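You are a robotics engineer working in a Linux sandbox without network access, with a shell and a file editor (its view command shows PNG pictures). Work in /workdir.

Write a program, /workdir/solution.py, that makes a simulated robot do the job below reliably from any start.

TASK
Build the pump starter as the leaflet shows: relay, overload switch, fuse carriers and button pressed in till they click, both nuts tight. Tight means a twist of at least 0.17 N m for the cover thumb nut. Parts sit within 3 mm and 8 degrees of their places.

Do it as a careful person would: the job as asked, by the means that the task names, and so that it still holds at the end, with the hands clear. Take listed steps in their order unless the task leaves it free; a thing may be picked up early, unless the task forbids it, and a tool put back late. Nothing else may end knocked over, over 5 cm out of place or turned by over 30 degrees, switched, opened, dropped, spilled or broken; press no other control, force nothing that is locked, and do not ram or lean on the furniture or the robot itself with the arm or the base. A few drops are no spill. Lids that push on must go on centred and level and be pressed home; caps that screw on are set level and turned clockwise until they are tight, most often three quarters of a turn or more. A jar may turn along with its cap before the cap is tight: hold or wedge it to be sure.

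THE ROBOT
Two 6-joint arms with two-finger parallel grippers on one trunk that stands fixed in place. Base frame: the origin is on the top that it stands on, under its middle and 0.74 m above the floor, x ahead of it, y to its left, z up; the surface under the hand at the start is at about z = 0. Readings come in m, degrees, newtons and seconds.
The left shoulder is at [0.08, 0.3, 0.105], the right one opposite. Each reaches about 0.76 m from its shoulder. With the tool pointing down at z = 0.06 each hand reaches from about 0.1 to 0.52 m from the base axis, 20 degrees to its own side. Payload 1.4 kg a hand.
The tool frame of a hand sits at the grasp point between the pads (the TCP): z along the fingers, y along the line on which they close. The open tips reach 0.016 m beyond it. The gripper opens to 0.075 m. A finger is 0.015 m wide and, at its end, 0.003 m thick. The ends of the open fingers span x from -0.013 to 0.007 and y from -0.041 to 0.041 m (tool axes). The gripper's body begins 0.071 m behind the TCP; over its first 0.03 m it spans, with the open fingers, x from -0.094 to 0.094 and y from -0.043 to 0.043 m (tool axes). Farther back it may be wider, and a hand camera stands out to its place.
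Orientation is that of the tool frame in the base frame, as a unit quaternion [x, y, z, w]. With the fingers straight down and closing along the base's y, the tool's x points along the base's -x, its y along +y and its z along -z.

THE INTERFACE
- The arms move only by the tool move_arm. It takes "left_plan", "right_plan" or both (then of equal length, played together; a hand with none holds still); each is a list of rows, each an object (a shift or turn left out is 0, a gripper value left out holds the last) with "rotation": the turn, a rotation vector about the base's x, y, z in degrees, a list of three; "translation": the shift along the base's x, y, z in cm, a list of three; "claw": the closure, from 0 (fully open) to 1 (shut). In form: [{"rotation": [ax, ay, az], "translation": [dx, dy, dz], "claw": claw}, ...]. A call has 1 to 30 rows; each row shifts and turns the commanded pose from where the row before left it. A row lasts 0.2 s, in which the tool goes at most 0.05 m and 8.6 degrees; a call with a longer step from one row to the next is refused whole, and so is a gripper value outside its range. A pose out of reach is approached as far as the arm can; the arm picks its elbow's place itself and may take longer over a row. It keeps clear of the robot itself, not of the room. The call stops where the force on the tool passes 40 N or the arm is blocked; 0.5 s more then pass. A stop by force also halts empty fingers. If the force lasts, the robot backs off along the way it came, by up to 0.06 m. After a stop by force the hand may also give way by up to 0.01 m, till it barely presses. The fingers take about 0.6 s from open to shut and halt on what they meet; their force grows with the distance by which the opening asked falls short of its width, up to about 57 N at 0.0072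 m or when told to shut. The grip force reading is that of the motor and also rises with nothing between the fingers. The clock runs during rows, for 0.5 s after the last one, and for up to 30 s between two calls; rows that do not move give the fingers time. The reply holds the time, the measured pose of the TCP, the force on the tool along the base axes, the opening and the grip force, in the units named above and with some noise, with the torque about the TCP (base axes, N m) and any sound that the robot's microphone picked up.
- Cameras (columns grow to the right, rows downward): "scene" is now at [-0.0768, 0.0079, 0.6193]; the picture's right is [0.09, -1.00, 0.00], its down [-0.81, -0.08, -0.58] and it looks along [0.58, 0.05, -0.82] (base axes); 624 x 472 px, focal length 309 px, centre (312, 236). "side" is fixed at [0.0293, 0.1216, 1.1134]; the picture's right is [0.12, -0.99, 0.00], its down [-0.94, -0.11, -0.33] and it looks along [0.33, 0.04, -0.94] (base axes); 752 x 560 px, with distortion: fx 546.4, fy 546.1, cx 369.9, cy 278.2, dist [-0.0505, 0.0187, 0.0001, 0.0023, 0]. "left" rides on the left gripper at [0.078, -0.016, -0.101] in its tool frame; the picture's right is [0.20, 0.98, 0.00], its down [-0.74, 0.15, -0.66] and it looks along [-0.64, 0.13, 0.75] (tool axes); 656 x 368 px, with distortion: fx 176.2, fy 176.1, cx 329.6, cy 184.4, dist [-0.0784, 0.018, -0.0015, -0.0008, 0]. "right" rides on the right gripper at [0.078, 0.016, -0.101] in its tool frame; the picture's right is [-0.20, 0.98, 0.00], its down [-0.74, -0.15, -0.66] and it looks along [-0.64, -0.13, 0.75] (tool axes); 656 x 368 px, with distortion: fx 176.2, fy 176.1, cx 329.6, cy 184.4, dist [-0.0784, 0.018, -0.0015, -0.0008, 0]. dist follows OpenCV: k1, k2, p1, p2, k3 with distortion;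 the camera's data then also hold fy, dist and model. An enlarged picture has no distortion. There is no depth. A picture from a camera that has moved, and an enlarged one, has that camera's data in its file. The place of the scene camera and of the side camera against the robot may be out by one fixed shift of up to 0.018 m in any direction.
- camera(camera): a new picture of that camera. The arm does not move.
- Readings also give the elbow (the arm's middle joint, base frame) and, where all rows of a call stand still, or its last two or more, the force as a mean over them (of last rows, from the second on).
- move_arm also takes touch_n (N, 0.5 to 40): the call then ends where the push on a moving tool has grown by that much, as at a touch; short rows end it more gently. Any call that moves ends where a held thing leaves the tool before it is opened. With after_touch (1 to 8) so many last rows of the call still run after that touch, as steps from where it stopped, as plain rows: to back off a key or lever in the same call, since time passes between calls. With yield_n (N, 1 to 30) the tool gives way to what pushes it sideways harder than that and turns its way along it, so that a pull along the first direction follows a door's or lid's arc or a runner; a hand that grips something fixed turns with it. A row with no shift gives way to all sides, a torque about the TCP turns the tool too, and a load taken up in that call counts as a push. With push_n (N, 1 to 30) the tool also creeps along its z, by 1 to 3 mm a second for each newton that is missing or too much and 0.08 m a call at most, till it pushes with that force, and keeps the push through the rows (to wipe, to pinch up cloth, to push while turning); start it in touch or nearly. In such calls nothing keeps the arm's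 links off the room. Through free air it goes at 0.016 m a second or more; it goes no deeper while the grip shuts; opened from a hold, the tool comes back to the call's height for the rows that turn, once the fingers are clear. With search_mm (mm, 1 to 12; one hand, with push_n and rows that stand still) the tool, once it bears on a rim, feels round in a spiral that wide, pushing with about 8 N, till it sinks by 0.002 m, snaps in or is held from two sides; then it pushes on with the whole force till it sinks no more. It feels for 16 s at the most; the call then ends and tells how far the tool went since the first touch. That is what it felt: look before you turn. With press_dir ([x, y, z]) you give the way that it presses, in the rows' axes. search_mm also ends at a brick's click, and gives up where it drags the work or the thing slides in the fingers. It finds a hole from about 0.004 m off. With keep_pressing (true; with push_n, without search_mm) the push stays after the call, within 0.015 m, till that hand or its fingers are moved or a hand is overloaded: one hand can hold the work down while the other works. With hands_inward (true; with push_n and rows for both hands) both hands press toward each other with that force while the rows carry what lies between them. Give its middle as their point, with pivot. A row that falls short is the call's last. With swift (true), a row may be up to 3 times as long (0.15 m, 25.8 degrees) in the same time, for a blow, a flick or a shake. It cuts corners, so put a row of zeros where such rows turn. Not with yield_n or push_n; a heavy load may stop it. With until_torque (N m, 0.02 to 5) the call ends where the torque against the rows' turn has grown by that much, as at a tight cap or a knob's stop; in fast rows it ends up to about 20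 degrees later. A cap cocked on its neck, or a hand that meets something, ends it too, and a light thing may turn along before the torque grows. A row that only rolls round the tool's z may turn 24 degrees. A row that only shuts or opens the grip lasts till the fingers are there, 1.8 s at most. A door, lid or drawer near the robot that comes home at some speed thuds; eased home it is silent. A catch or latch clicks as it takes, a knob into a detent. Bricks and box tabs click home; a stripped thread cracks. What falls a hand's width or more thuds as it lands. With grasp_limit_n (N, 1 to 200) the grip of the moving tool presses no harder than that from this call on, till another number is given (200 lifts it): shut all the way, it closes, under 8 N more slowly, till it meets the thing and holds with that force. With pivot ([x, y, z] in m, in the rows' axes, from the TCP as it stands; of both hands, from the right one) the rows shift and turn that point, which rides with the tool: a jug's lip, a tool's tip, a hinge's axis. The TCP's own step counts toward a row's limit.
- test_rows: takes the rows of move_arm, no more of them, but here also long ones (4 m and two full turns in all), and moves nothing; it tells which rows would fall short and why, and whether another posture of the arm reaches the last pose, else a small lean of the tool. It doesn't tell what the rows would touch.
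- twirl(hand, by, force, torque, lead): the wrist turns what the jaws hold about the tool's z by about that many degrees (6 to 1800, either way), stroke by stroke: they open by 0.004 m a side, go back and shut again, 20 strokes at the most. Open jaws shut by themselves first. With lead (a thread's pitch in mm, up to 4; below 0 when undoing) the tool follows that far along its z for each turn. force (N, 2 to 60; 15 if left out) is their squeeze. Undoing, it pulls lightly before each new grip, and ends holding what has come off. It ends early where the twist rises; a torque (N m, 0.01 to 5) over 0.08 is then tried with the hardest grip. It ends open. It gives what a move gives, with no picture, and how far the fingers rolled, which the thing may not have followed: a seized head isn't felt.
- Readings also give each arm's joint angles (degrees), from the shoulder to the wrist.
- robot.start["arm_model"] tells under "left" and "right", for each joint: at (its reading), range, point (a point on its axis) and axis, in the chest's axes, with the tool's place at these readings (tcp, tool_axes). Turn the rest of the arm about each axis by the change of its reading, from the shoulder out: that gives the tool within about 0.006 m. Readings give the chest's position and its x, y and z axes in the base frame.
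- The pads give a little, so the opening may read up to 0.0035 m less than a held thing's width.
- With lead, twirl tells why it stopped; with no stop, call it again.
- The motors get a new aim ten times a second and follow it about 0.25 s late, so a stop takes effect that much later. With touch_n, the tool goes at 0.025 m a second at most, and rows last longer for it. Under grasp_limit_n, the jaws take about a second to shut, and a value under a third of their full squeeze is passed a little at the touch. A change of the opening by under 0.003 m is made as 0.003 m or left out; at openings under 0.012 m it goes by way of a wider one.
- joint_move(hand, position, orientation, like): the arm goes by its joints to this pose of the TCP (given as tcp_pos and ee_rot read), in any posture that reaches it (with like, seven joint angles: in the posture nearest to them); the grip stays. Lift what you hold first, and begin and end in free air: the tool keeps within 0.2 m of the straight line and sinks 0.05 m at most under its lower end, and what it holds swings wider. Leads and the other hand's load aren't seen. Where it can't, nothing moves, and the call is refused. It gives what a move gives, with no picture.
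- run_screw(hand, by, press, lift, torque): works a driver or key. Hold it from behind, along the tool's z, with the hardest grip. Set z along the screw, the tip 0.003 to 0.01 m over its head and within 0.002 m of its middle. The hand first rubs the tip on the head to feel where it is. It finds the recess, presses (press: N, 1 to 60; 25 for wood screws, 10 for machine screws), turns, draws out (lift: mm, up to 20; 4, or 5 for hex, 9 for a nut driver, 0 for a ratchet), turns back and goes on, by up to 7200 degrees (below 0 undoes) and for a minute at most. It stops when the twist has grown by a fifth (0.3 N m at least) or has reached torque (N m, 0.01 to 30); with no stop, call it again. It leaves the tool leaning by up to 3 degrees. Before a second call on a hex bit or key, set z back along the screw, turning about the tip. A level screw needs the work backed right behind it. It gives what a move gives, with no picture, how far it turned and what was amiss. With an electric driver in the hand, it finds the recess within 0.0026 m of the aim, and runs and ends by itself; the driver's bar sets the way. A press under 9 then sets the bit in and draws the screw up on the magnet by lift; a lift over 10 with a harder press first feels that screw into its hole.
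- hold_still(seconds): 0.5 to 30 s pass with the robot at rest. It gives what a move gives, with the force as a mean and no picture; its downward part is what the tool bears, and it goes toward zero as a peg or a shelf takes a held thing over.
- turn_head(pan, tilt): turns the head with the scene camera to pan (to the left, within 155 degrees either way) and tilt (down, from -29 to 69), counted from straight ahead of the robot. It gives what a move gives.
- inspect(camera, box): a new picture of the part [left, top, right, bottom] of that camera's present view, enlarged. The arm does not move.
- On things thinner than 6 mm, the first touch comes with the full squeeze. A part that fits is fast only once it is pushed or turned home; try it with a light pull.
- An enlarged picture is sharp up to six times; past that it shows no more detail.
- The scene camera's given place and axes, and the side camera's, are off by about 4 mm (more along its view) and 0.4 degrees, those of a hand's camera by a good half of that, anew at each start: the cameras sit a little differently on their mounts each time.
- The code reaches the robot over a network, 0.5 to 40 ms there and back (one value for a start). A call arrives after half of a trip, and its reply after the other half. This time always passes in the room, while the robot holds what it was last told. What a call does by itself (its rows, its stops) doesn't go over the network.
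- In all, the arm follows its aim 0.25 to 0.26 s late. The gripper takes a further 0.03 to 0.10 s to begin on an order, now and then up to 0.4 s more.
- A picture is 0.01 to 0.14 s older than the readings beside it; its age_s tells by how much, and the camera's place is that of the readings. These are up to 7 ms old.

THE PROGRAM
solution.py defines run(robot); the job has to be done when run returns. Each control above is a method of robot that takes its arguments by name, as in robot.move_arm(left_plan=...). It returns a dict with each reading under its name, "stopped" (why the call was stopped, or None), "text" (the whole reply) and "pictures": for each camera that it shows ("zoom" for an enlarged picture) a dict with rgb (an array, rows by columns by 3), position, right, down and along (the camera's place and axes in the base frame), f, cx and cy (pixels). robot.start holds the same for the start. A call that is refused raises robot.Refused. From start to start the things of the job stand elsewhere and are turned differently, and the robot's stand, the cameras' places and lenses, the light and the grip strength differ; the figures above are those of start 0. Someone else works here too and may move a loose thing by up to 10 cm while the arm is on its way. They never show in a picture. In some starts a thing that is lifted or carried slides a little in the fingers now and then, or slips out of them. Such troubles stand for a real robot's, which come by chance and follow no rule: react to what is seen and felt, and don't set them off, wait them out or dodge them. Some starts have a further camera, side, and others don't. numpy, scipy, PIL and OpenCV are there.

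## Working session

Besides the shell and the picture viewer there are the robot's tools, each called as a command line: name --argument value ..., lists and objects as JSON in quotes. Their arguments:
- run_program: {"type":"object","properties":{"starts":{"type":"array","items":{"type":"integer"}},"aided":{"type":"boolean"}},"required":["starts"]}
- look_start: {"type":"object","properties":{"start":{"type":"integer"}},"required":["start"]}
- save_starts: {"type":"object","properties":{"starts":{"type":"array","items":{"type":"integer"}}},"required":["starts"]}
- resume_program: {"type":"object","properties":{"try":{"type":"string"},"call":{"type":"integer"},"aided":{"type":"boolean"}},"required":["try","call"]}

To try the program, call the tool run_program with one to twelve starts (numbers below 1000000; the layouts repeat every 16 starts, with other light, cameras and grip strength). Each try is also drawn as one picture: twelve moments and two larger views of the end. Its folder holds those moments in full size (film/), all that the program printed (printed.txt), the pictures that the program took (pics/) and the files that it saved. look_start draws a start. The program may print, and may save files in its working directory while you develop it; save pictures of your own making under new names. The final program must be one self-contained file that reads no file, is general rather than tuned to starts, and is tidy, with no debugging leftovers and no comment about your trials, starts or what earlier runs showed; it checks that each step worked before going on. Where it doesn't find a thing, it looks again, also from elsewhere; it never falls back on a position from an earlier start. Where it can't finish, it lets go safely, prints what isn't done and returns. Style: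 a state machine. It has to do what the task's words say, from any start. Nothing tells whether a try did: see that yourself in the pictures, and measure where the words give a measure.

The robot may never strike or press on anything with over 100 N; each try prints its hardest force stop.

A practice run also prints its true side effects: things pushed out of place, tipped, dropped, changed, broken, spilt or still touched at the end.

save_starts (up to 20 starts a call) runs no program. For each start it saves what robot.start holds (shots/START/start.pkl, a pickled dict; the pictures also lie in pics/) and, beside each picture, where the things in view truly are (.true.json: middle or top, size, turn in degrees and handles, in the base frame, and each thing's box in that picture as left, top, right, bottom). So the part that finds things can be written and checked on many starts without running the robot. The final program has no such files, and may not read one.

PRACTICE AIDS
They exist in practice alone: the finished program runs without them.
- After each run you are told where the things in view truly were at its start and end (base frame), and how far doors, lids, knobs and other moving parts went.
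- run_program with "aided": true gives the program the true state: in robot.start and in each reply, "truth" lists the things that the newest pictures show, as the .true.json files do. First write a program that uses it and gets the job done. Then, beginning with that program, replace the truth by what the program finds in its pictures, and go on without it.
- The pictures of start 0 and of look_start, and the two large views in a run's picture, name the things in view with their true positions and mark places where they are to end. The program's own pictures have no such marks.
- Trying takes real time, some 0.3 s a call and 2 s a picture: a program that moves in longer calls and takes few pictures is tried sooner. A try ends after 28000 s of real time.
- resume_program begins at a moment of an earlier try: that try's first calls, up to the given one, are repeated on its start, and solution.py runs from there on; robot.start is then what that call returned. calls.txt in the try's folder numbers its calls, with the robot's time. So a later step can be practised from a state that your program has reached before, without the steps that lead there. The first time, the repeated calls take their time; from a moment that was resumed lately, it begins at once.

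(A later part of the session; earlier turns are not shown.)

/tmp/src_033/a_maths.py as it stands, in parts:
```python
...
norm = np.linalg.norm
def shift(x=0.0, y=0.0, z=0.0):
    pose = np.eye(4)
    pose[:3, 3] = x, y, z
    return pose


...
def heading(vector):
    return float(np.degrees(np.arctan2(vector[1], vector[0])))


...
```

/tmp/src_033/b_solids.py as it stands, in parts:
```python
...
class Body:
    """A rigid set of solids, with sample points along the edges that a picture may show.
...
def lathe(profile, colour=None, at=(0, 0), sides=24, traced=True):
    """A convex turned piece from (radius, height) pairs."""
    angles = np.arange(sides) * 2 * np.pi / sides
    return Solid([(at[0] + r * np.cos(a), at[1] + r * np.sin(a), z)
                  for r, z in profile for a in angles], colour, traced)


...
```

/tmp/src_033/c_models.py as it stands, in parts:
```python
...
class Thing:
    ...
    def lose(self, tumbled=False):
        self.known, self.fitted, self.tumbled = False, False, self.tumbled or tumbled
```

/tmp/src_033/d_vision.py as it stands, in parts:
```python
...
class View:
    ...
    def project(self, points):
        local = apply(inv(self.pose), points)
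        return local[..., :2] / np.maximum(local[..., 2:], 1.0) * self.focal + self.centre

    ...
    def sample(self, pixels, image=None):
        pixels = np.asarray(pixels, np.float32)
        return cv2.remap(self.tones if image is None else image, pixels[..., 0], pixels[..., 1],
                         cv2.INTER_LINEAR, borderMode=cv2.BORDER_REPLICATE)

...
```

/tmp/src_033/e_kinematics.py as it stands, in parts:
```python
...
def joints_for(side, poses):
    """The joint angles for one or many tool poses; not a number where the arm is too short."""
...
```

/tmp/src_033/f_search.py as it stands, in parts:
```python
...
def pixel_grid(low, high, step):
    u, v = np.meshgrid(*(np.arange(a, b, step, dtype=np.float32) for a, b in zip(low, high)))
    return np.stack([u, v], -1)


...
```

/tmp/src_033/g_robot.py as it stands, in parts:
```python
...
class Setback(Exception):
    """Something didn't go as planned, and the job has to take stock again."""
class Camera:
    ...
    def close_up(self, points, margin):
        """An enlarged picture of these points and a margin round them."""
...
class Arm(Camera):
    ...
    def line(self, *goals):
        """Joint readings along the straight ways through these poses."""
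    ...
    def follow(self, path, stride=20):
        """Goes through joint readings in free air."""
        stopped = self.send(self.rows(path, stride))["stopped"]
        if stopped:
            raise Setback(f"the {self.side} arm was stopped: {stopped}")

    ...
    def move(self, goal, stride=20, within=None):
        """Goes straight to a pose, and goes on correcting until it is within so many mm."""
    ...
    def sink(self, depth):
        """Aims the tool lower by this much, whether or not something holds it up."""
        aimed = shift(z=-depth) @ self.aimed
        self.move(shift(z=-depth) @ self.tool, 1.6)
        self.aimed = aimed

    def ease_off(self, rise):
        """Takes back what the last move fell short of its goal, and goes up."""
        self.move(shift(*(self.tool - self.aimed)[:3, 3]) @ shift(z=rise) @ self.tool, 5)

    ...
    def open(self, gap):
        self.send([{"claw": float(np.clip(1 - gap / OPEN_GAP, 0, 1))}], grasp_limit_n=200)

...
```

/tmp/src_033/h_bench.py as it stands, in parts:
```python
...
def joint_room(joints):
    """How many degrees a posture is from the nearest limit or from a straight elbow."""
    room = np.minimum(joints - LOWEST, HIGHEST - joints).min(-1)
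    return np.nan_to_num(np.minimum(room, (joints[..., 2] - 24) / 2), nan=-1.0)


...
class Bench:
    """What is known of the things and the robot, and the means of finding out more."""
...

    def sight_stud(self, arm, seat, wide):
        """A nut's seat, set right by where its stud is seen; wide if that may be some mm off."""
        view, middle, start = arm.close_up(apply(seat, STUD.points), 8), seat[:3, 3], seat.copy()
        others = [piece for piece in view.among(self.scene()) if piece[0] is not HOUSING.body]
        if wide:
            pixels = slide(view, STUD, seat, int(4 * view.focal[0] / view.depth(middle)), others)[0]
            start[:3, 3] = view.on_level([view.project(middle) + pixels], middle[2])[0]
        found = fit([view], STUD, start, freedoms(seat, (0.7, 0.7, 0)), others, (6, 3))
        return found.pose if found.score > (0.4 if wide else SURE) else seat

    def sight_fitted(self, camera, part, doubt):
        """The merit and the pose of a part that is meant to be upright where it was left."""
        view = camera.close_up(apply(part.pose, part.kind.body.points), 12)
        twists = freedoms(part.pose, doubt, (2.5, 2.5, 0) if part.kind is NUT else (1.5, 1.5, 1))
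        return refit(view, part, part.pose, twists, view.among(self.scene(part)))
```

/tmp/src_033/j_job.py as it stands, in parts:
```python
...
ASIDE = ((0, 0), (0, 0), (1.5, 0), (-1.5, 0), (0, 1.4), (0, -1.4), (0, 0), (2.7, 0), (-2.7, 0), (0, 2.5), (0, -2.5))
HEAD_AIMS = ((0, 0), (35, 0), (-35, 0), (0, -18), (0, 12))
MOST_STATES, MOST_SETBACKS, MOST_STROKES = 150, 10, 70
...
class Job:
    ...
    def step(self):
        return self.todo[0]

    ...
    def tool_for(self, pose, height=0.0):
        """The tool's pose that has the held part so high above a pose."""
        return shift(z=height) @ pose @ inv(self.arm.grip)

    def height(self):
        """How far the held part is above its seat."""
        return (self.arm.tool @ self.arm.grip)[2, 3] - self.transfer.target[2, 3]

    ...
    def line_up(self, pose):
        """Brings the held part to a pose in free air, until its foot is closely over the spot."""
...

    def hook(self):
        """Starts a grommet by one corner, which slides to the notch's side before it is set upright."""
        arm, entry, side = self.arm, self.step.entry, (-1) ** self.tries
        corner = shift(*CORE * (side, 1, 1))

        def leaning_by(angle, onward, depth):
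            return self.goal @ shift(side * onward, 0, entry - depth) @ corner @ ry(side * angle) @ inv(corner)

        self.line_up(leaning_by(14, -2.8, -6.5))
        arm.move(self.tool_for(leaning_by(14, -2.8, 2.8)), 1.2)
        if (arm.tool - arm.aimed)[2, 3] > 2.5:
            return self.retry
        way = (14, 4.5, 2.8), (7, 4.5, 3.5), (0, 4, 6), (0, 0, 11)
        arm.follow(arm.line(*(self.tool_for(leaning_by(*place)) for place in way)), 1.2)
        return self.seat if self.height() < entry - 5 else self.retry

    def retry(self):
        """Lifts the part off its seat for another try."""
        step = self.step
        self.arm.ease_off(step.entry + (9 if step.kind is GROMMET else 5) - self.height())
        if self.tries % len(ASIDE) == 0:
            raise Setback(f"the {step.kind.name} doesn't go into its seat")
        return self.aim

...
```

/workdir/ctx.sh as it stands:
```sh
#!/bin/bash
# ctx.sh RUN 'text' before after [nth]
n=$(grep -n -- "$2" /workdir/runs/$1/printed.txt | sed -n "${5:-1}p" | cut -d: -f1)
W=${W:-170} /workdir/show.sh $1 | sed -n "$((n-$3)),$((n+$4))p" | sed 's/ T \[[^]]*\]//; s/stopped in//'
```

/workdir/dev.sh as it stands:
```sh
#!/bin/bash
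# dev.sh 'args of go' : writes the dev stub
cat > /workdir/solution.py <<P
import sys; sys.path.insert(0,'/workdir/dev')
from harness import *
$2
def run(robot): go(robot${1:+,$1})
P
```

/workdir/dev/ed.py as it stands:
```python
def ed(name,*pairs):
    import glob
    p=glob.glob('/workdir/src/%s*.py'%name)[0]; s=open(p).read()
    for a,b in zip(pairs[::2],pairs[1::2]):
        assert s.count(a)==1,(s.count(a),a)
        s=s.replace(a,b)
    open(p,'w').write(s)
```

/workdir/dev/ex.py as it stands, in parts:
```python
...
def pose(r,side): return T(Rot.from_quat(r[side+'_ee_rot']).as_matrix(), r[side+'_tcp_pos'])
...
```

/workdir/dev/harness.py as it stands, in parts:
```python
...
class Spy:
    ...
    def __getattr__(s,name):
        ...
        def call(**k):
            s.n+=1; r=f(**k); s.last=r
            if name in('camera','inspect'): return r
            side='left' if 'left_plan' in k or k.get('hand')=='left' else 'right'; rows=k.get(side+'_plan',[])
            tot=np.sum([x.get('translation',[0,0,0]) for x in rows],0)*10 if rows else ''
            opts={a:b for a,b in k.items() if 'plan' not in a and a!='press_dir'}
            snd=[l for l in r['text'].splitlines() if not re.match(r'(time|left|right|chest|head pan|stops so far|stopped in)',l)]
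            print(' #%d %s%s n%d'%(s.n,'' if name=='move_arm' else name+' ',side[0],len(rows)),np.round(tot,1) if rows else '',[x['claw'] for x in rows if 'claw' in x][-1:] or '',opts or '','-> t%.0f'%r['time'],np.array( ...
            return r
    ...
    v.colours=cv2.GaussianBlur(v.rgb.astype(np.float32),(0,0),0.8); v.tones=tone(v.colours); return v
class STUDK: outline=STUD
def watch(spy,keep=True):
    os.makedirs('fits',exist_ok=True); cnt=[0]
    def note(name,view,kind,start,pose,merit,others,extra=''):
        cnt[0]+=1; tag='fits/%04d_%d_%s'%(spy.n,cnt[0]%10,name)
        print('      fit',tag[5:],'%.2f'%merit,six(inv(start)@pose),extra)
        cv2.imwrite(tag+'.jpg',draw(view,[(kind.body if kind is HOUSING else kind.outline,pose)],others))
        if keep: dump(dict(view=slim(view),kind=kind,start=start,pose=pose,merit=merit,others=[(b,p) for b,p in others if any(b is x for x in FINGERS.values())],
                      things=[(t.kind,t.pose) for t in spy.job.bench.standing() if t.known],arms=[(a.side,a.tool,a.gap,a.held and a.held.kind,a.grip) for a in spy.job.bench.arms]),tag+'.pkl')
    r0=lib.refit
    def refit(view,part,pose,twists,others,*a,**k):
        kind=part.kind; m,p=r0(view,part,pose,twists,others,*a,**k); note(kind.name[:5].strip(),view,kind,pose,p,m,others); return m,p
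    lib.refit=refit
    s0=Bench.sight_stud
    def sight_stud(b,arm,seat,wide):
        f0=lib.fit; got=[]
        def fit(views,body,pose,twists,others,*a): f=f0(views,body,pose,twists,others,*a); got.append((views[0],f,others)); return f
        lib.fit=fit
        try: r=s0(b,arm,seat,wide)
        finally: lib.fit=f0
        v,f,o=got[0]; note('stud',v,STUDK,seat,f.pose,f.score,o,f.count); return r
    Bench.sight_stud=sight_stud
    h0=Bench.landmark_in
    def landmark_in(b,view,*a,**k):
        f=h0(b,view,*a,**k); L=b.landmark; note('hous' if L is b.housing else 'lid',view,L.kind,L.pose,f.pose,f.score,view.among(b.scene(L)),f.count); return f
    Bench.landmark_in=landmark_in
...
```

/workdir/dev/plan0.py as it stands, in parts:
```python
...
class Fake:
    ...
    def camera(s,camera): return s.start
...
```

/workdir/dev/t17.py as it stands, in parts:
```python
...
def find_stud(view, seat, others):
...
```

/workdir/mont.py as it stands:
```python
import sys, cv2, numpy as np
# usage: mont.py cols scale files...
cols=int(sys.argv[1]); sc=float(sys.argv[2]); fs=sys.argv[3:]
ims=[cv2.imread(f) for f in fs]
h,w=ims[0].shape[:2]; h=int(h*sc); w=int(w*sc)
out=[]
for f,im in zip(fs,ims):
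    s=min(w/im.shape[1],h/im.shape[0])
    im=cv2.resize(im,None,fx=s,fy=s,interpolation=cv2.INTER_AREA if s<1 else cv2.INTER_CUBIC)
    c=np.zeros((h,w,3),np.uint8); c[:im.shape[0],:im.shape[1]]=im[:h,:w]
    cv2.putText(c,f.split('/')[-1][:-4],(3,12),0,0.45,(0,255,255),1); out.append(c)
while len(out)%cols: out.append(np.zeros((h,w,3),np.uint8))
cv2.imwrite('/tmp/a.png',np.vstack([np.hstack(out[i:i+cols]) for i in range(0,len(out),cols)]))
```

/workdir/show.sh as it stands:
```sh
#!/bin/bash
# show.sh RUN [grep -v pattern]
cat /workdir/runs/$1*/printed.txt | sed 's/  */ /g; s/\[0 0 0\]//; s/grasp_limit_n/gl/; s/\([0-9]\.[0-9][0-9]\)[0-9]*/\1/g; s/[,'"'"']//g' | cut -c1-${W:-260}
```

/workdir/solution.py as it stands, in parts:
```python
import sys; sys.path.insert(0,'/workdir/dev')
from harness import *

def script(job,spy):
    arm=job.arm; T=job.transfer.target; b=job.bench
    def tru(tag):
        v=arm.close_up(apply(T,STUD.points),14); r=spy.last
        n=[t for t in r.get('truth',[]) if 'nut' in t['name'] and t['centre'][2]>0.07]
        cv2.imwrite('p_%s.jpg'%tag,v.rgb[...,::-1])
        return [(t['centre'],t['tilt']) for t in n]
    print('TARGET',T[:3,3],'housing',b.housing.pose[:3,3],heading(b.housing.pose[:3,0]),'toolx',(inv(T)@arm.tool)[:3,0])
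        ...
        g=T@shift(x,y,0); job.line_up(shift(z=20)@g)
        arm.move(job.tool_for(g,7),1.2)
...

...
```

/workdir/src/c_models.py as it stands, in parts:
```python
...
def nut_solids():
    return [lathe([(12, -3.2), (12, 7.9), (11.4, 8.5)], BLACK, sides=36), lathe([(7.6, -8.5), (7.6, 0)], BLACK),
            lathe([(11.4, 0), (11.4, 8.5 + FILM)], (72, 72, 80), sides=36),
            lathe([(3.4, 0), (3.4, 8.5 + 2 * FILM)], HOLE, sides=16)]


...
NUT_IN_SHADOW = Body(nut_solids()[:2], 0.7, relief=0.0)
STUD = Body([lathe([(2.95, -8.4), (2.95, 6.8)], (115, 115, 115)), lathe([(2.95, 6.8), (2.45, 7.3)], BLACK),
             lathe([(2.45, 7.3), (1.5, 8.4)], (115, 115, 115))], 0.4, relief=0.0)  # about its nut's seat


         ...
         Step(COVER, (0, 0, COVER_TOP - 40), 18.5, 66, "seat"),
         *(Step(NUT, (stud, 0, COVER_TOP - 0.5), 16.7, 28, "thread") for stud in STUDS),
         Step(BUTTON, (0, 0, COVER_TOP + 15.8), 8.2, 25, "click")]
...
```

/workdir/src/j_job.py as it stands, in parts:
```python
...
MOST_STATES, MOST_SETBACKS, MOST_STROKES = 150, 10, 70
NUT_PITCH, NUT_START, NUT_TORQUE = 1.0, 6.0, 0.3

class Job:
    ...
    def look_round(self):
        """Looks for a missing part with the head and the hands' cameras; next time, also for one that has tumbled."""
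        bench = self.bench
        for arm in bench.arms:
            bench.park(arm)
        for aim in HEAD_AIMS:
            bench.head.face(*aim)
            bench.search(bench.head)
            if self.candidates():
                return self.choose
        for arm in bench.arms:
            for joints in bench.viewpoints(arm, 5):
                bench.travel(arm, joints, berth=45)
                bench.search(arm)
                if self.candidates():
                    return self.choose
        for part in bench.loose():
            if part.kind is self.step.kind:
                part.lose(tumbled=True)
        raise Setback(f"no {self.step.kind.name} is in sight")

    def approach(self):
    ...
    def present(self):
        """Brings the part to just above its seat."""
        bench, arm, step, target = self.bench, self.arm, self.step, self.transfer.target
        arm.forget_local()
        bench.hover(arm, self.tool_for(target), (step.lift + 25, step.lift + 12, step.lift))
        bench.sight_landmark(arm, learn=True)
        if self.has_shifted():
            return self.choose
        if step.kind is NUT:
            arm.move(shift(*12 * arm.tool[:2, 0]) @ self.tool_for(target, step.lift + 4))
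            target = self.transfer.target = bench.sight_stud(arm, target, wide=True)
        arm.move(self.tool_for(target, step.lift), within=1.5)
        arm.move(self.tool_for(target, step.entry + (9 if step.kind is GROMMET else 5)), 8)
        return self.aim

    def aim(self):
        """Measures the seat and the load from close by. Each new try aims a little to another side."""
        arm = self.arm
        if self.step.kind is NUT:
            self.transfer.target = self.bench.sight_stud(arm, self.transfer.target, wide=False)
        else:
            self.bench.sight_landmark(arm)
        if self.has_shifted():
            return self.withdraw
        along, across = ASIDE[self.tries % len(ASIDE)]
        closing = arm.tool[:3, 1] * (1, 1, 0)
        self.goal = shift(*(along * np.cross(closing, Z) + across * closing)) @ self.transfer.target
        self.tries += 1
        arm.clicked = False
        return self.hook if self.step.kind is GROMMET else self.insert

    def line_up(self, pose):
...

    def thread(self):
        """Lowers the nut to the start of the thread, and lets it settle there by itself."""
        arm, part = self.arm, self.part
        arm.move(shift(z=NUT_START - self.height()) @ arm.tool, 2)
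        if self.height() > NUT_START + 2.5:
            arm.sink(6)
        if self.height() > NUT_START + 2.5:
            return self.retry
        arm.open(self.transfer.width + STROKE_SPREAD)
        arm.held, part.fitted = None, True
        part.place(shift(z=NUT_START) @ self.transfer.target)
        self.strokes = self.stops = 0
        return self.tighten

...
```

```bash
cd /workdir/dev; cat ed.py; python - <<'E'
from ed import ed
ed('c_','''    return [lathe([(12, -3.2), (12, 7.9), (11.4, 8.5)], BLACK, sides=36), lathe([(7.6, -8.5), (7.6, 0)], BLACK),
            lathe([(11.4, 0), (11.4, 8.5 + FILM)], (72, 72, 80), sides=36),
            lathe([(3.4, 0), (3.4, 8.5 + 2 * FILM)], HOLE, sides=16)]''',
'''    return [lathe([(11.77, -2.8), (11.77, 7.9), (11.17, 8.5)], BLACK, sides=36), lathe([(7.5, -8.5), (7.5, 0)], BLACK),
            lathe([(11.17, 0), (11.17, 8.5 + FILM)], (72, 72, 80), sides=36),
            lathe([(3.3, 0), (3.3, 8.5 + 2 * FILM)], HOLE, sides=16)]''',
'''STUD = Body([lathe([(2.95, -8.4), (2.95, 6.8)], (115, 115, 115)), lathe([(2.95, 6.8), (2.45, 7.3)], BLACK),
             lathe([(2.45, 7.3), (1.5, 8.4)], (115, 115, 115))], 0.4, relief=0.0)  # about its nut's seat
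''','''STUD_RING = 2.7, 5.3  # the radius of the dark ring under a stud's tip, and its height over the nut's seat
''','''COVER_TOP - 0.5), 16.7, 28, "thread")''','''COVER_TOP - 0.5), 15.2, 28, "thread")''')
s=open('../src/h_bench.py').read(); i=s.index('    def sight_stud'); j=s.index('    def sight_fitted')
s=s[:i]+'''    def sight_stud(self, arm, seat):
        """A nut's seat, set right by where the dark ring under its stud's tip is seen."""
        (radius, height), middle = STUD_RING, seat[:3, 3]
        view = arm.close_up(middle + height * Z, 14)
        angles = np.radians(heading(view.pose[:3, 3] - middle) + np.linspace(-75, 75, 15))
        outward = np.c_[np.cos(angles), np.sin(angles), 0 * angles]
        shifts = pixel_grid((-5, -5), (5.1, 5.1), 0.2).reshape(-1, 2) @ np.eye(2, 3)
        ring = middle + height * Z + shifts[:, None] + radius * outward
        cone, dark, shank = (view.sample(view.project(points))[..., 0]
                             for points in (ring + 0.7 * Z - 0.6 * outward, ring, ring - 1.1 * Z + 0.1 * outward))
        scores = np.tanh((np.minimum(cone, shank) - dark) / 0.4).mean(1)
        return shift(*shifts[scores.argmax()]) @ seat if scores.max() > 0.3 else seat

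'''+s[j:]
open('../src/h_bench.py','w').write(s)
ed('j_','''        if step.kind is NUT:
            arm.move(shift(*12 * arm.tool[:2, 0]) @ self.tool_for(target, step.lift + 4))
            target = self.transfer.target = bench.sight_stud(arm, target, wide=True)
        arm.move(self.tool_for(target, step.lift), within=1.5)
        arm.move(self.tool_for(target, step.entry + (9 if step.kind is GROMMET else 5)), 8)
        return self.aim
''','''        if step.kind is not NUT:
            arm.move(self.tool_for(target, step.lift), within=1.5)
            arm.move(self.tool_for(target, step.entry + (9 if step.kind is GROMMET else 5)), 8)
        return self.aim
''','''            self.transfer.target = self.bench.sight_stud(arm, self.transfer.target, wide=False)
''','''            self.transfer.target = self.find_stud()
''','''        return self.hook if self.step.kind is GROMMET else self.insert
''','''        return self.hook if self.step.kind is GROMMET else self.thread if self.step.kind is NUT else self.insert
''','''    def thread(self):
        """Lowers the nut to the start of the thread, and lets it settle there by itself."""
        arm, part = self.arm, self.part
        arm.move(shift(z=NUT_START - self.height()) @ arm.tool, 2)
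        if self.height() > NUT_START + 2.5:
            arm.sink(6)
        if self.height() > NUT_START + 2.5:
            return self.retry
''','''    def find_stud(self):
        """Measures the nut's seat, with the nut held to where it doesn't hide the stud from the camera."""
        arm, seat = self.arm, self.transfer.target
        away = (arm.tool @ arm.grip - arm.pose)[:2, 3]
        steepness = (arm.pose - arm.tool @ arm.grip)[2, 3] / norm(away)
        aside = np.clip(20 - (self.step.lift - 8) / steepness, 0, 14) * away / norm(away)
        arm.move(shift(*aside) @ self.tool_for(seat, self.step.lift), 10)
        return self.bench.sight_stud(arm, seat)

    def thread(self):
        """Lowers the nut over the stud's tip, and lets it settle on the start of the thread."""
        arm, part = self.arm, self.part
        self.line_up(shift(z=self.step.entry + 2.5) @ self.goal)
        arm.move(self.tool_for(self.goal, NUT_START - 1), 1.2)
        if NUT_START + 2 < self.height() < self.step.entry - 1.3:
            arm.sink(7)
        if self.height() > NUT_START + 2:
            return self.retry
        if norm((arm.tool - arm.aimed)[:3, 3]) > 2.5:
            arm.ease_off(0)
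''','NUT_START, NUT_TORQUE = 1.0, 6.0, 0.3','NUT_START, NUT_TORQUE = 1.0, 7.0, 0.3',
'''                part.lose(tumbled=True)
        raise Setback(f"no {self''','''                part.lose(tumbled=True)
        self.setbacks += 2
        raise Setback(f"no {self''')
s=open('harness.py').read()
i=s.index('    def sight_stud(b,arm'); j=s.index('    Bench.sight_stud=')
s=s[:i]+'''    def sight_stud(b,arm,seat):
        c0=arm.close_up; got=[]; t0=np.tanh; sc=[]
        def cu(*a): got.append(c0(*a)); return got[-1]
        arm.close_up=cu
        def th(x): y=t0(x); sc.append(y.mean(1).max()); return y
        np.tanh=th
        try: r=s0(b,arm,seat)
        finally: del arm.close_up; np.tanh=t0
        note('stud',got[0],STUDK,seat,r,sc[-1],[]); return r
'''+s[j:]
s=s.replace("class STUDK: outline=STUD","class STUDK: outline=Body([lathe([(2.95,-8.4),(2.95,5.05)],(115,115,115)),lathe([(2.95,5.05),(2.45,5.55)],BLACK)],0.6,relief=0.0)")
s=s.replace("            s.n+=1; r=f(**k)","            if s.n>1400: raise SystemError('call cap')\n            s.n+=1; r=f(**k)")
open('harness.py','w').write(s)
E
grep -n "STUD\b" ../src/*.py; grep -n "def heading" -A4 ../src/a_maths.py; cat t8.py
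```

```text
def ed(name,*pairs):
    import glob
    p=glob.glob('/workdir/src/%s*.py'%name)[0]; s=open(p).read()
    for a,b in zip(pairs[::2],pairs[1::2]):
        assert s.count(a)==1,(s.count(a),a)
        s=s.replace(a,b)
    open(p,'w').write(s)
73:def heading(vector):
74-    return float(np.degrees(np.arctan2(vector[1], vector[0])))
75-
76-
77-def angle_between(a, b):
from harness import *
def state_before(run,text,nth=0):
    L=open(glob.glob('/workdir/runs/%s/printed.txt'%run)[0]).read().splitlines(); i=[k for k,l in enumerate(L) if text in l][nth]
    k=sum(l.startswith('[') for l in L[:i]); return glob.glob('/workdir/runs/%s/st/*_%03d.pkl'%(run,k))[0]
def replan(f):
    job,name=undump(f); t=time.time()
    try: s=job.choose().__name__; T=job.transfer; print(f[14:],job.step.kind.name,'->',s,T.arm.side,'cost %.0f'%T.cost,'final',T.final,'spread',T.spread,'slack',T.slack,'tip z %.1f'%apply(job.part.pose@T.grasp,Z*TIP)[2],'%.0fs'%(time.time()-t))
    except Setback as e: print(f,e)
if __name__=='__main__':
  for run in sys.argv[1:]: replan(state_before(run,'there is no way to bring'))
```

```bash
cd /workdir/dev; python - <<'E'
from ed import ed
ed('j_','''        if NUT_START + 2 < self.height() < self.step.entry - 1.3:
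''','''        if self.height() > NUT_START + 2:
''')
E
cd ..; ./dev.sh "resume=('033_start26',558),script=script" "
def script(job,spy):
    arm=job.arm; b=job.bench; arm.grip_merit=0; job.transfer.target0=job.transfer.target
    def tru(tag):
        v=arm.close_up(job.transfer.target[:3,3],20); r=spy.last
        n=[t for t in r.get('truth',[]) if 'nut' in t['name'] and t['centre'][2]>0.07]
        return [(t['centre'],t['tilt']) for t in n]
    for k in range(7):
        job.tries=0; job.aim(); T=job.transfer.target
        job.line_up(shift(z=17.7)@job.goal); a=six(inv(T)@arm.tool@arm.grip)[:3]
        arm.move(job.tool_for(job.goal,6 if k<5 else 1),1.2)
        print('PROBE',T[:3,3],a,six(inv(T)@arm.tool@arm.grip),(arm.tool@arm.grip)[:3,3],tru(k),flush=True)
        arm.ease_off(21-job.height())
    job.tries=0; job.run(job.aim) if 0 else None
"
```

```text
(no output)
```

resume_program --try "033_start26" --call 558 --aided true

```text
start 26: the program ran to its end; ended at 954 s after 67 calls; force stops 0; side effects: sb nut is still touched; picture: runs/035_start26/film.png
truly, at the start (base frame, m): run capacitor middle [0.369, 0.087, 0.031], turned -11.0 degrees; terminal block middle [0.499, 0.011, 0.011], turned -14.0 degrees; cable grommet middle [0.123, 0.075, 0.011], turned 73.0 degrees; cable grommet middle [0.337, 0.222, 0.011], turned -135.0 degrees; starter cover middle [0.372, -0.371, 0.032], turned -98.0 degrees; start relay middle [0.498, -0.132, 0.011], turned -19.0 degrees; overload switch middle [0.377, 0.019, 0.009], turned -99.0 degrees; fuse carrier middle [0.259, 0.083, 0.007], turned 57.0 degrees; fuse carrier middle [0.354, 0.317, 0.007], turned -49.0 degrees; cover thumb nut middle [0.186, -0.076, 0.009], turned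 -68.0 degrees; cover thumb nut middle [0.504, -0.242, 0.009], turned 7.0 degrees; stop button middle [0.396, -0.244, 0.008], turned -165.0 degrees; leaflet middle [0.685, -0.186, 0.133], turned -90.0 degrees
truly, at the end (base frame, m): cable grommet middle [0.319, -0.062, 0.028], turned 90.0 degrees; cable grommet middle [0.319, -0.096, 0.028], turned 90.0 degrees; starter cover middle [0.369, -0.111, 0.072], turned -90.0 degrees; cover thumb nut middle [0.37, -0.043, 0.094], turned -55.0 degrees; cover thumb nut middle [0.504, -0.242, 0.009], turned 7.0 degrees; stop button middle [0.396, -0.244, 0.008], turned -165.0 degrees; leaflet middle [0.685, -0.186, 0.133], turned -90.0 degrees
```

```bash
cd /workdir; grep -v '^ #' runs/035_start26/printed.txt | cut -c1-220 | grep -v '^ *$' | grep -v 'fit.*thumb.* 0\.[0-6]' | uniq -f3| head -50; python mont.py 3 0.5 $(ls runs/035_start26/fits/*stud.jpg | head -3)
```

```text
[558] 0s AIM thumb nut [ 1.44  1.01 22.55  0.09 -0.03  0.07]
      fit 0560_1_stud 0.75 [ 2.17 -1.19  0.    0.    0.   -0.  ] 
      fit 0561_4_thumb 0.70 [ -0.25  -0.07   2.23  -0.28 -10.28  -0.05] 
PROBE [371.6  -42.97  88.3 ] [-0.2  -0.54 17.64] [ 0.39 -0.02  6.04  0.21 -0.13 -0.02] [371.98 -42.89  94.34] [([0.37, -0.043, 0.094], 0)]
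[571] 18s AIM thumb nut [ 1.43  0.59 15.63 -0.09  0.4   0.01]
      fit 0573_8_stud 0.83 [-0.24 -0.14  0.    0.    0.   -0.  ] 
      fit 0574_1_thumb 0.70 [  1.84  -0.05   0.83  -0.08 -11.15   0.  ] 
PROBE [371.4  -43.17  88.3 ] [ 0.11  0.34 17.01] [ 0.24 -0.07  6.82  0.06 -0.1  -0.09] [371.65 -43.18  95.12] [([0.37, -0.043, 0.096], 0)]
[580] 32s AIM thumb nut [-1.24 -1.67 18.93 -0.07  0.13 -0.09]
      fit 0582_5_stud 0.83 [-0.67  0.59  0.    0.    0.   -0.  ] 
PROBE [370.6  -42.77  88.3 ] [-0.53 -0.41 17.82] [ 0.97  0.56  7.39  0.07 -0.28  0.09] [371.4  -41.99  95.69] [([0.37, -0.043, 0.096], 0)]
[589] 47s AIM thumb nut [ 0.21 -0.04 20.92  0.09 -0.21 -0.02]
      fit 0591_2_stud 0.84 [ 0.58 -0.15  0.    0.    0.   -0.  ] 
PROBE [371.2  -42.77  88.3 ] [-0.58  0.34 16.2 ] [ 0.19 -1.23  7.98  0.22 -0.41 -0.15] [371.7  -43.92  96.28] [([0.37, -0.043, 0.097], 0)]
[598] 61s AIM thumb nut [-1.34 -2.44 22.1   0.1  -0.3   0.08]
      fit 0600_9_stud 0.81 [-0.39  0.1   0.    0.    0.   -0.  ] 
      fit 0601_2_thumb 0.70 [  1.87  -0.05   0.96  -0.11 -10.1    0.  ] 
PROBE [370.8  -42.77  88.3 ] [-0.03  0.47 16.58] [ 0.55 -0.22  6.65  0.08 -0.25 -0.04] [371.39 -42.85  94.95] [([0.37, -0.043, 0.095], 0)]
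[605] 73s AIM thumb nut [-0.11 -0.93 20.98  0.18 -0.22 -0.04]
      fit 0607_6_stud 0.84 [ 0.19 -0.05  0.    0.    0.   -0.  ] 
      fit 0608_9_thumb 0.70 [  1.9   -0.04   0.96  -0.1  -10.16   0.  ] 
PROBE [371.   -42.77  88.3 ] [ 0.02 -0.12 17.44] [ 0.34  0.01  6.19  0.26 -0.66 -0.2 ] [371.33 -42.68  94.49] [([0.37, -0.043, 0.094], 0)]
[614] 89s AIM thumb nut [ 1.75  1.86 20.73  0.26 -0.85  0.06]
      fit 0616_3_stud 0.80 [ 0.38 -0.93  0.    0.    0.   -0.  ] 
      fit 0617_6_thumb 0.70 [  1.95  -0.06   0.82  -0.05 -10.1   -0.02] 
PROBE [371.6  -43.57  88.3 ] [-0.33 -0.33 17.79] [ 0.39  0.31  5.7   0.14 -0.17 -0.01] [371.9  -43.17  94.  ] [([0.37, -0.043, 0.094], 0)]
END 108s calls 625
```

View /tmp/a.png

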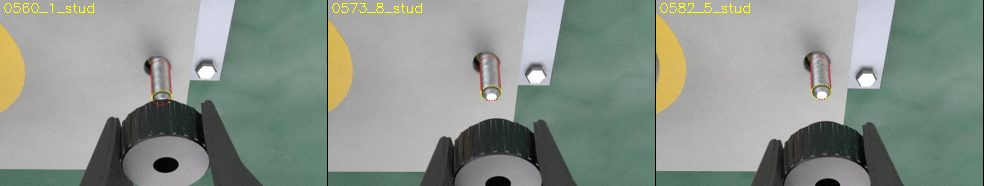

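```bash
cd /workdir/dev; python - <<'E'
from ed import ed
ed('j_','NUT_START, NUT_TORQUE = 1.0, 7.0, 0.3','NUT_START, NUT_TORQUE = 1.0, 6.0, 0.3','''        if self.height() > NUT_START + 2:
            return self.retry''','''        if self.height() > NUT_START + 2.5:
            return self.retry''')
E
cd ..; for s in 18 19 24 26; do echo == $s; grep -E '^\[|Setback' runs/033_start$s/printed.txt | grep -B2 -A3 'out of reach' | cut -c1-100 | grep -v RECOVER| head -24; done; cat src/i_plan.py
```

```text
== 18
[433] 1403s AIM grommet [-4.08 -0.38 31.41  0.19  0.02 -0.17]
[435] 1410s HOOK grommet 
Setback: a pose is out of reach
[437] 1413s CHOOSE grommet 
[437] 1414s PRESENT grommet left cost 15 final True tilt 12
--
[455] 1443s AIM grommet [  3.03  -0.11  31.52   0.07 -14.1   -0.13]
[457] 1446s HOOK grommet 
Setback: a pose is out of reach
[459] 1450s CHOOSE grommet 
[459] 1450s PRESENT grommet left cost 21 final True tilt 12
--
[477] 1480s AIM grommet [ 2.18  1.48 28.49 -0.14 -0.36 -0.06]
[479] 1485s HOOK grommet 
Setback: a pose is out of reach
[480] 1487s CHOOSE grommet 
[480] 1487s PRESENT grommet left cost 27 final True tilt 12
== 19
[405] 1351s AIM grommet [-0.19  0.72 29.14 -0.25  0.05 -0.13]
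[407] 1358s HOOK grommet 
Setback: a pose is out of reach
[409] 1363s CHOOSE grommet 
[409] 1363s PRESENT grommet left cost 14 final True tilt 14
--
[422] 1385s AIM grommet [-1.03 -0.38 29.77 -0.34 14.12  0.  ]
[424] 1388s HOOK grommet 
Setback: a pose is out of reach
[426] 1393s CHOOSE grommet 
[426] 1393s PRESENT grommet left cost 20 final True tilt 14
== 24
[398] 1234s AIM grommet [-2.   -1.27 29.96  0.34  0.09 -0.11]
[400] 1240s HOOK grommet 
Setback: a pose is out of reach
[402] 1244s CHOOSE grommet 
[402] 1244s PRESENT grommet left cost 14 final True tilt 14
--
[415] 1269s AIM grommet [  2.39  -0.67  31.07  -0.03 -13.95  -0.14]
[417] 1272s HOOK grommet 
Setback: a pose is out of reach
[419] 1276s CHOOSE grommet 
[419] 1276s PRESENT grommet left cost 20 final True tilt 14
--
[433] 1300s AIM grommet [ -1.06  -2.03  26.39  -0.4  -14.01   0.19]
[435] 1304s HOOK grommet 
Setback: a pose is out of reach
[437] 1308s CHOOSE grommet 
[437] 1308s PRESENT grommet left cost 26 final True tilt 14
--
[451] 1332s AIM grommet [  1.72   0.36  29.04   0.2  -14.36  -0.01]
[453] 1338s HOOK grommet 
Setback: a pose is out of reach
[455] 1342s CHOOSE grommet 
[455] 1344s SET_DOWN grommet left cost 16 final False tilt 14
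== 26
[435] 1351s AIM grommet [  1.75   1.2   29.68   0.12 -14.36   0.15]
[437] 1354s HOOK grommet 
Setback: a pose is out of reach
[439] 1358s CHOOSE grommet 
[439] 1358s PRESENT grommet left cost 14 final True tilt 14
--
[454] 1389s AIM grommet [-4.89  0.24 25.56  0.17  0.23 -0.01]
[456] 1393s HOOK grommet 
Setback: a pose is out of reach
[458] 1398s CHOOSE grommet 
[458] 1398s PRESENT grommet left cost 20 final True tilt 14
--
[479] 1445s AIM grommet [ 1.38  0.23 28.24 -0.19  0.02  0.32]
[481] 1448s HOOK grommet 
Setback: a pose is out of reach
[483] 1451s CHOOSE grommet 
[483] 1451s PRESENT grommet left cost 27 final True tilt 12
# --------------------------------------------------------------------------------------------
# Planning: which hand takes a part how, and where it is set down on the way
# --------------------------------------------------------------------------------------------

PICK_SPREAD, NARROW_SPREAD, SEAT_SPREAD, STROKE_SPREAD = 16.0, 9.0, 5.0, 10.0
PICK_LIFT, TRANSFER_COST, SLANTED, SHALLOW = 32.0, 8.0, 4.0, 4.5


@functools.cache
def grasps(kind):
    """The tool's poses in a part's frame, the widths that they grip, and how poor each is.

    Slanted ones, across a corner, serve to tip a part from one side onto the next. Shallow ones
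    serve where something low is right beside it.
    """
    (half, height), found = kind.handle, []
    tumbles = len(kind.rests) > 1
    sides = [(rz(azimuth), azimuth % 180 == 0) for azimuth in range(0, 360, 15 if half[0] == half[1] else 90)]
    if kind in (RELAY, FUSE):
        sides += [(rx(90), True), (rx(-90), True)]
    for side, square in sides:
        depth, width, top = half if half[0] == half[1] else np.abs(side[:3, :3].T) @ half
        wobble = 0.8 * side[0, 0] ** 2 if kind is COVER else max(0, width - depth) / 10
        for base in (0, 90, 180, 270) if tumbles and (square or not kind.round) else (0,):
            start = shift(z=height) @ side @ ry(base)
            extent = depth if base % 180 else top
            bite = min(kind.bite if width < 17 or kind is not FUSE else 10.5, 2 * extent - 3.5) / 2
            takes = [(tilt, bite, (tilt / 22) ** 2) for tilt in (0, -12, 12, -24, 24, -32)]
            for tilt, bite, poor in takes + [(tilt, 3.3, SHALLOW) for tilt in (0, -18, 18) if tumbles and extent < 12]:
                hand = ry(tilt) @ DOWN @ shift(2, 0, bite - TIP)
                lowest = apply(hand, [(-5.8, 0, TIP), (5.7, 0, TIP)])[:, 2].min()
                found.append((start @ shift(z=extent - 2 * bite - lowest) @ hand, 2 * width, poor + wobble))
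            short = 0.8 * max(0, 10.5 - min(depth, top))
            for tilt in (37, 42, 46) if tumbles and (square or not kind.round) else ():
                found.append((start @ ry(tilt) @ shift(z=short) @ DOWN @ shift(z=-TIP), 2 * width, SLANTED))
    return tuple(map(np.array, zip(*found)))


def leaning(tools, places):
    """The turns by which parts are left leaning when set down, to keep a slanted hand off the mat."""
    slant = np.degrees(np.arcsin(tools[..., 2, 0]))
    angles = np.clip(slant - 38, 0, 8) + np.clip(slant + 47, -8, 0)
    axes = tools[..., :3, 1] * np.radians(angles)[..., None]
    turns = np.tile(np.eye(4), (*angles.shape, 1, 1))
    turns[..., :3, :3] = Rotation.from_rotvec(-axes.reshape(-1, 3)).as_matrix().reshape(*angles.shape, 3, 3)
    turns[..., :3, 3] = places[..., :3, 3] - (turns[..., :3, :3] @ places[..., :3, 3:])[..., 0]
    turns[..., 2, 3] += np.abs(angles) * 0.13
    return turns


def shortfall(room, least, ample):
    """A cost that is nothing with ample room, grows as it gets less, and is endless below least."""
    return np.where(room >= least, 6 * (np.maximum(ample - room, 0) / (ample - least)) ** 2, np.inf)


def seat_poses(bench, step):
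    """The poses in which a step's part may sit."""
    return np.array([bench.housing.pose @ step.seat @ rz(yaw) for yaw in range(0, 360, 15 if step.kind.round else 180)])


def stopovers(bench, part, pose):
    """Poses on free mat for a part that now rests as in this pose, and how cramped each is."""
    kind = part.kind
    cloud = np.vstack([STAND_CLOUD[STAND_CLOUD[:, 2] < 200]]
                      + [apply(thing.pose, thing.kind.cloud) for thing in bench.standing(part)])
    points = pixel_grid((90, -600), (540, 600), 10).reshape(-1, 2)
    free = cKDTree(cloud[:, :2]).query(points)[0] - norm(kind.half[:2])
    reach = np.min([norm(points - shoulder(side)[:2], axis=1) for side in SIGN], 0)
    best = {}
    for point, room, radius in sorted(zip(points, free, reach), key=lambda row: row[1]):
        if room > 14 and 190 < radius < 440 and bench.is_on_mat(point, kind.radius + 35):
            best[tuple(point // 90)] = point, room
    rests = [kind.rests[0]]
    if pose[2, 2] < 0.7:
        up = np.round(pose[2, :3] / np.abs(pose[2, :3]).max() * 0.501)
        ups = [up] if abs(up[2]) < 0.5 else [X, -X] if kind.round else [X, -X, Y, -Y]
        rests += [shift(z=kind.half @ np.abs(up)) @ turn(np.cross(up, Z) * 90) for up in ups]
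    places = [(shift(*point) @ rz(yaw) @ rest, shortfall(room, 0, 70) / 3 + norm(point - pose[:2, 3]) / 300)
              for point, room in best.values() for yaw in range(0, 360, 20) for rest in rests]
    return np.array([place for place, _ in places]).reshape(-1, 4, 4), np.array([cost for _, cost in places])


class Transfer:
    """One carry: the arm, the tool's pose in the part's frame, the width gripped, and where to.

    spread is how much wider than that the fingers open, slack how much less room than usual will do.
    """

    def __init__(self, arm, grasp, width, target, final, cost, spread, slack):
        self.arm, self.grasp, self.width = arm, grasp, width
        self.target, self.final, self.cost, self.spread, self.slack = target, final, cost, spread, slack


class Route:
    """The search for the cheapest chain of carries that brings a part to its seat.

    Places are the part's poses: where it is, its seats, and stopovers on the mat. A hold is an
    arm with a grasp. Reach is worked out for all pairs at once, room only for those that are used.
    """

    def __init__(self, bench, step, part, carrier=None, shunned=(), slack=0.0):
        self.bench, self.step, self.part, self.carrier = bench, step, part, carrier
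        poses, widths, costs = grasps(step.kind)
        self.holds = [(arm, *grasp) for arm in bench.arms for grasp in zip(poses, widths, costs)]
        if carrier:
            self.holds.append((carrier, inv(carrier.grip), carrier.gap, 0.0))
        self.shunned, self.slack, self.narrow = shunned, slack, set()
        self.clouds = {arm: bench.obstacles(arm, part, alone=True) for arm in bench.arms}
        self.seats = len(seat_poses(bench, step))
        self.places = np.zeros((0, 4, 4))
        self.pick, self.put = np.zeros((2, 0, len(self.holds)))
        self.checked = set()

    def add(self, places, extra, lift):
        """Adds places, with the cost of taking the part up and of leaving it there by each hold."""
        pick, put = np.full((2, len(places), len(self.holds)), np.inf)
        grips, poor = (np.array([hold[i] for hold in self.holds]) for i in (1, 3))
        for arm in self.bench.arms:
            mine = np.array([hold[0] is arm for hold in self.holds])
            rows, columns = np.nonzero(mine & (places[:, 2, :3] @ grips[:, :3, 2].T < -0.55))
            tools = places[rows] @ grips[columns]
            room = np.minimum(joint_room(arm.joints_for(tools)), joint_room(arm.joints_for(shift(z=lift) @ tools)) + 1)
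            cost = shortfall(room, 4, 16) + poor[columns] / 2
            least = np.where(bool(self.carrier) & (columns == len(self.holds) - 1), -2.0, 2.5)
            pick[rows, columns] = cost + shortfall(altitude(arm.hand(tools, 0)), 2.5, 6) / 2
            leant = leaning(tools, places[rows]) @ tools
            put[rows, columns] = cost + shortfall(altitude(arm.hand(leant, 0)), least, 10) + extra[rows]
        self.places = np.concatenate([self.places, places])
        self.pick, self.put = np.vstack([self.pick, pick]), np.vstack([self.put, put])

    def room(self, arm, tool, gap, lift):
        """The room that the arm has with the tool at a pose, and lifted from it."""
        room = 10.0
        for pose in (tool, shift(z=lift) @ tool):
            if room > -self.slack:
                room = arm_room(arm, arm.joints_for(pose), gap, self.clouds[arm], room)
        return room + self.slack

    def check(self, place, hold):
        """Adds the cost of being cramped to a pair."""
        arm, grasp, width, poor = self.holds[hold]
        seated = 0 < place <= self.seats
        tool = self.places[place] @ grasp
        if not seated:
            cost = shortfall(self.room(arm, tool, width + PICK_SPREAD, PICK_LIFT), 1.5, 10)
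        elif angle_between(grasp[:3, 2], -Z) < 35:
            cost = shortfall(self.room(arm, tool, width + SEAT_SPREAD, self.step.lift), 0.5, 4) + 2 * poor
        else:
            cost = np.inf
        if place == 0 and cost > 6:
            self.narrow.add(hold)
            cost = 4 + shortfall(self.room(arm, tool, width + NARROW_SPREAD, PICK_LIFT), 1.5, 6)
        if seated and self.step.kind is NUT and cost < np.inf:
            cost += stroke_cost(self.bench, arm, tool, self.places[place], width, self.clouds[arm])
        cost += 6 * sum(other is arm and norm(pose - tool) < 4 and norm(turn_between(pose, tool)) < 20
                        for other, pose in self.shunned)
        self.pick[place, hold] += cost
        self.put[place, hold] += cost
        self.checked.add((place, hold))

    def cheapest(self):
        """The best chain as far as is known: its cost and a list of (from, hold, to)."""
        left = np.full(len(self.places), np.inf)
        left[1:1 + self.seats] = 0
        for _ in range(4):
            onward = (self.put + left[:, None])[1:]
            totals = self.pick + onward.min(0) + TRANSFER_COST
            left = totals.min(1)
            left[1:1 + self.seats] = 0
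        chain, place = [], 0
        while np.isfinite(left[0]) and not 0 < place <= self.seats:
            hold = totals[place].argmin()
            chain.append((place, hold, onward[:, hold].argmin() + 1))
            place = chain[-1][2]
        return left[0], chain

    def settle(self):
        for _ in range(600):
            cost, chain = self.cheapest()
            fresh = {(place, hold) for start, hold, end in chain for place in (start, end)} - self.checked
            if not fresh:
                return cost, chain
            for pair in fresh:
                self.check(*pair)
        return np.inf, []

    def first_transfer(self):
        """The first carry of the best chain, or None if there is no chain."""
        pose = self.carrier.tool @ self.carrier.grip if self.carrier else self.part.pose
        self.add(pose[None], np.zeros(1), PICK_LIFT)
        if self.carrier:
            self.pick[0] = np.r_[np.full(len(self.holds) - 1, np.inf), 0]
            self.checked.add((0, len(self.holds) - 1))
        self.add(seat_poses(self.bench, self.step), np.zeros(self.seats), self.step.lift)
        cost, chain = self.settle()
        if cost > (3.5 if self.carrier else 2.5) * TRANSFER_COST:
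            self.add(*stopovers(self.bench, self.part, self.part.pose), PICK_LIFT)
            if self.carrier:
                self.pick[1:, -1] = np.inf
            cost, chain = self.settle()
        if not chain:
            return None
        _, hold, end = chain[0]
        spread = NARROW_SPREAD if hold in self.narrow else PICK_SPREAD
        return Transfer(*self.holds[hold][:3], self.places[end], end <= self.seats, cost, spread, self.slack)


def stroke_range(bench, arm, tool, axis, gap, cloud):
    """How far the tool can turn about an upright axis each way: anticlockwise, clockwise."""
    about, limits = shift(*axis[:3, 3]), []
    for sign in (1, -1):
        limit = 0
        for angle in range(10, 91, 10):
            turned = about @ rz(sign * angle) @ inv(about) @ tool
            joints = arm.joints_for(turned)
            if joint_room(joints) < 5 or arm_room(arm, joints, gap, cloud, 3.0) < 2:
                break
            limit = angle
        limits.append(limit)
    return limits


def stroke_cost(bench, arm, tool, axis, width, cloud):
    return shortfall(sum(stroke_range(bench, arm, tool, axis, width + STROKE_SPREAD, cloud)), 40, 140) * 2
```

```bash
cd /workdir; for d in runs/033_*; do echo -n "$(basename $d | cut -c10-): "; grep -E '^\[.*grommet|Setback|grommet is in' $d/printed.txt | awk '/PRESENT/{printf "P(%s t%s) ",substr($5,1,1),$NF} /HOOK/{printf "H "} /RETRY/{gsub(/[][]/," "); printf "R[%.1f %.1f %.0f %.0f] ",$5,$6,$7,$9} /SEAT/{gsub(/[][]/," "); printf "S[%.0f] ",$7} /out of reach/{printf "X "} /in place/{printf "| "}'; echo; done; ./ctx.sh 033_start24 'out of reach' 3 0 4 | cut -c1-160
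```

```text
16: P(l t13) H S[9] | P(l t14) H S[9] | 
18: P(r t1) H R[1.2 -0.6 22 -14] H S[8] | P(l t13) H R[-3.6 -1.4 20 0] H X P(l t12) H R[1.5 -0.1 22 -14] H X P(l t12) H R[2.2 2.0 22 -1] H X P(l t12) H S[11] | 
19: P(r t1) H S[10] | P(l t14) H X P(l t14) H R[-1.3 -0.3 23 14] H X P(l t14) H S[12] | 
20: P(r t2) H R[1.7 -0.6 18 -1] H S[6] | P(r t2) H S[10] | 
21: P(l t0) H S[9] | P(l t1) H S[10] | 
22: P(l t0) H S[9] | P(l t1) H S[9] | 
23: P(r t1) H S[10] | P(r t0) H R[3.2 -1.1 22 -1] H S[9] | 
24: P(l t13) H S[7] | P(l t14) H R[-1.6 -0.9 20 -0] H X P(l t14) H R[2.2 -0.5 22 -14] H X P(l t14) H R[0.0 -0.3 23 -14] H X P(l t14) H R[1.8 0.6 22 -15] H X P(r t1) H S[10] | 
25: P(l t1) H R[3.0 1.3 21 -2] H S[6] | P(l t13) H R[1.6 0.9 22 -14] H S[8] | 
26: P(r t1) H S[8] | P(l t14) H R[1.5 1.1 22 -14] H X P(l t14) H R[-2.7 0.3 20 0] H X P(l t14) P(l t23) P(l t15) H R[1.9 0.6 19 -1] H X P(l t12) H S[12] | 
27: P(r t2) H S[10] | P(r t1) H S[10] | 
28: P(r t13) H S[10] | P(r t34) H S[8] | 
 fit 0452_6_hous 0.74 [-0.51 -0.67 -0.33 -0.08 0.33 -0.03] 927
 fit 0453_7_gromm 0.86 [-0.16 -0.02 0.12 -0.3 0.48 -0.17] 
[453] 1338s HOOK grommet 
Setback: a pose is out of reach
```

```bash
cd /workdir/dev; python - <<'E'
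from ed import ed
s=open('../src/j_job.py').read(); i=s.index('    def hook(self)'); j=s.index('    def retry(self)')
s=s[:i]+'''    def hook(self):
        """Starts a grommet by one corner, which slides to the notch's side before it is set upright."""
        arm, entry = self.arm, self.step.entry

        def leaning_by(side, angle, onward, depth):
            corner = shift(*CORE * (side, 1, 1))
            return self.goal @ shift(side * onward, 0, entry - depth) @ corner @ ry(side * angle) @ inv(corner)

        ways = [[leaning_by(side * (-1) ** self.tries, *place) for place in HOOK_WAY] for side in (1, -1)]
        above, hooked, *rest = max(ways, key=lambda way: min(4, *joint_room(arm.joints_for(self.tool_for(np.array(way))))))
        self.line_up(above)
        arm.move(self.tool_for(hooked), 1.2)
        if self.height() > entry + 0.3:
            arm.sink(5)
        if self.height() > entry + 0.8:
            return self.retry
        arm.follow(arm.line(*map(self.tool_for, rest)), 1.2)
        return self.seat if self.height() < entry - 5 else self.retry

'''+s[j:]
s=s.replace('''HEAD_AIMS =''','''HOOK_WAY = ((14, -2.8, -6.5), (14, -2.8, 2.8), (14, 4.5, 2.8), (7, 4.5, 3.5), (0, 4, 6), (0, 0, 11))  # lean, onward, depth
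HEAD_AIMS =''',1)
open('../src/j_job.py','w').write(s)
E
cd ..; grep -E '^\[.*(AIM|PRESENT) grommet' runs/033_start24/printed.txt | head -5; ./dev.sh "resume=('033_start24',398),script=script" "
def script(job,spy):
    arm=job.arm; b=job.bench; s0=Arm.send
    def send(self,rows,**k):
        r=s0(self,rows,**k); print('     AT',six(inv(job.transfer.target)@arm.tool@arm.grip)); return r
    Arm.send=send
    for k in range(8):
        job.tries=0; job.aim(); job.tries=k
        nxt=job.hook(); print('RESULT',nxt.__name__)
        arm.ease_off(29-job.height())
        if job.height()<25: arm.move(job.tool_for(job.transfer.target,29),5)
"
```

```text
[354] 1133s PRESENT grommet left cost 8 final True tilt 13
[363] 1150s AIM grommet [ 0.93  0.39 29.22  0.    0.1   0.  ]
[384] 1197s PRESENT grommet left cost 8 final True tilt 14
[391] 1215s AIM grommet [-0.47 -0.23 28.77 -0.09  0.11  0.03]
[398] 1234s AIM grommet [-2.   -1.27 29.96  0.34  0.09 -0.11]
```

resume_program --try "033_start24" --call 398

```text
start 24: the program ran to its end; ended at 805 s after 75 calls; force stops 0; side effects: sb grommet is still touched; picture: runs/036_start24/film.png
truly, at the start (base frame, m): run capacitor middle [0.242, -0.227, 0.031], turned 104.0 degrees; terminal block middle [0.516, 0.127, 0.011], turned -128.0 degrees; cable grommet middle [0.354, 0.161, 0.011], turned -126.0 degrees; cable grommet middle [0.295, 0.17, 0.011], turned 136.0 degrees; starter cover middle [0.431, -0.34, 0.032], turned 56.0 degrees; start relay middle [0.23, 0.003, 0.011], turned 1.0 degrees; overload switch middle [0.493, 0.211, 0.009], turned -39.0 degrees; fuse carrier middle [0.462, 0.06, 0.007], turned -168.0 degrees; fuse carrier middle [0.482, -0.142, 0.007], turned -93.0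 degrees; cover thumb nut middle [0.272, -0.17, 0.009], turned -84.0 degrees; cover thumb nut middle [0.537, -0.185, 0.009], turned 161.0 degrees; stop button middle [0.299, -0.293, 0.008], turned 72.0 degrees; leaflet middle [0.681, -0.147, 0.133], turned -87.0 degrees
truly, at the end (base frame, m): run capacitor middle [0.395, -0.066, 0.043], turned 26.0 degrees; terminal block middle [0.353, -0.079, 0.023], turned 90.0 degrees; cable grommet middle [0.319, -0.096, 0.055], turned 90.0 degrees; cable grommet middle [0.319, -0.062, 0.028], turned 90.0 degrees; starter cover middle [0.431, -0.34, 0.032], turned 56.0 degrees; start relay middle [0.396, -0.112, 0.031], turned -90.0 degrees; overload switch middle [0.397, -0.154, 0.032], turned -90.0 degrees; fuse carrier middle [0.347, -0.158, 0.027], turned 90.0 degrees; fuse carrier middle [0.347, -0.128, 0.027], turned 90.0 degrees; cover thumb nut middle [0.272, -0.17, 0.009], turned -84.0 degrees; cover thumb nut middle [0.537, -0.185, 0.009], turned 161.0 degrees; stop button middle [0.299, -0.293, 0.008], turned 72.0 degrees; leaflet middle [0.681, -0.147, 0.133], turned -87.0 degrees
```

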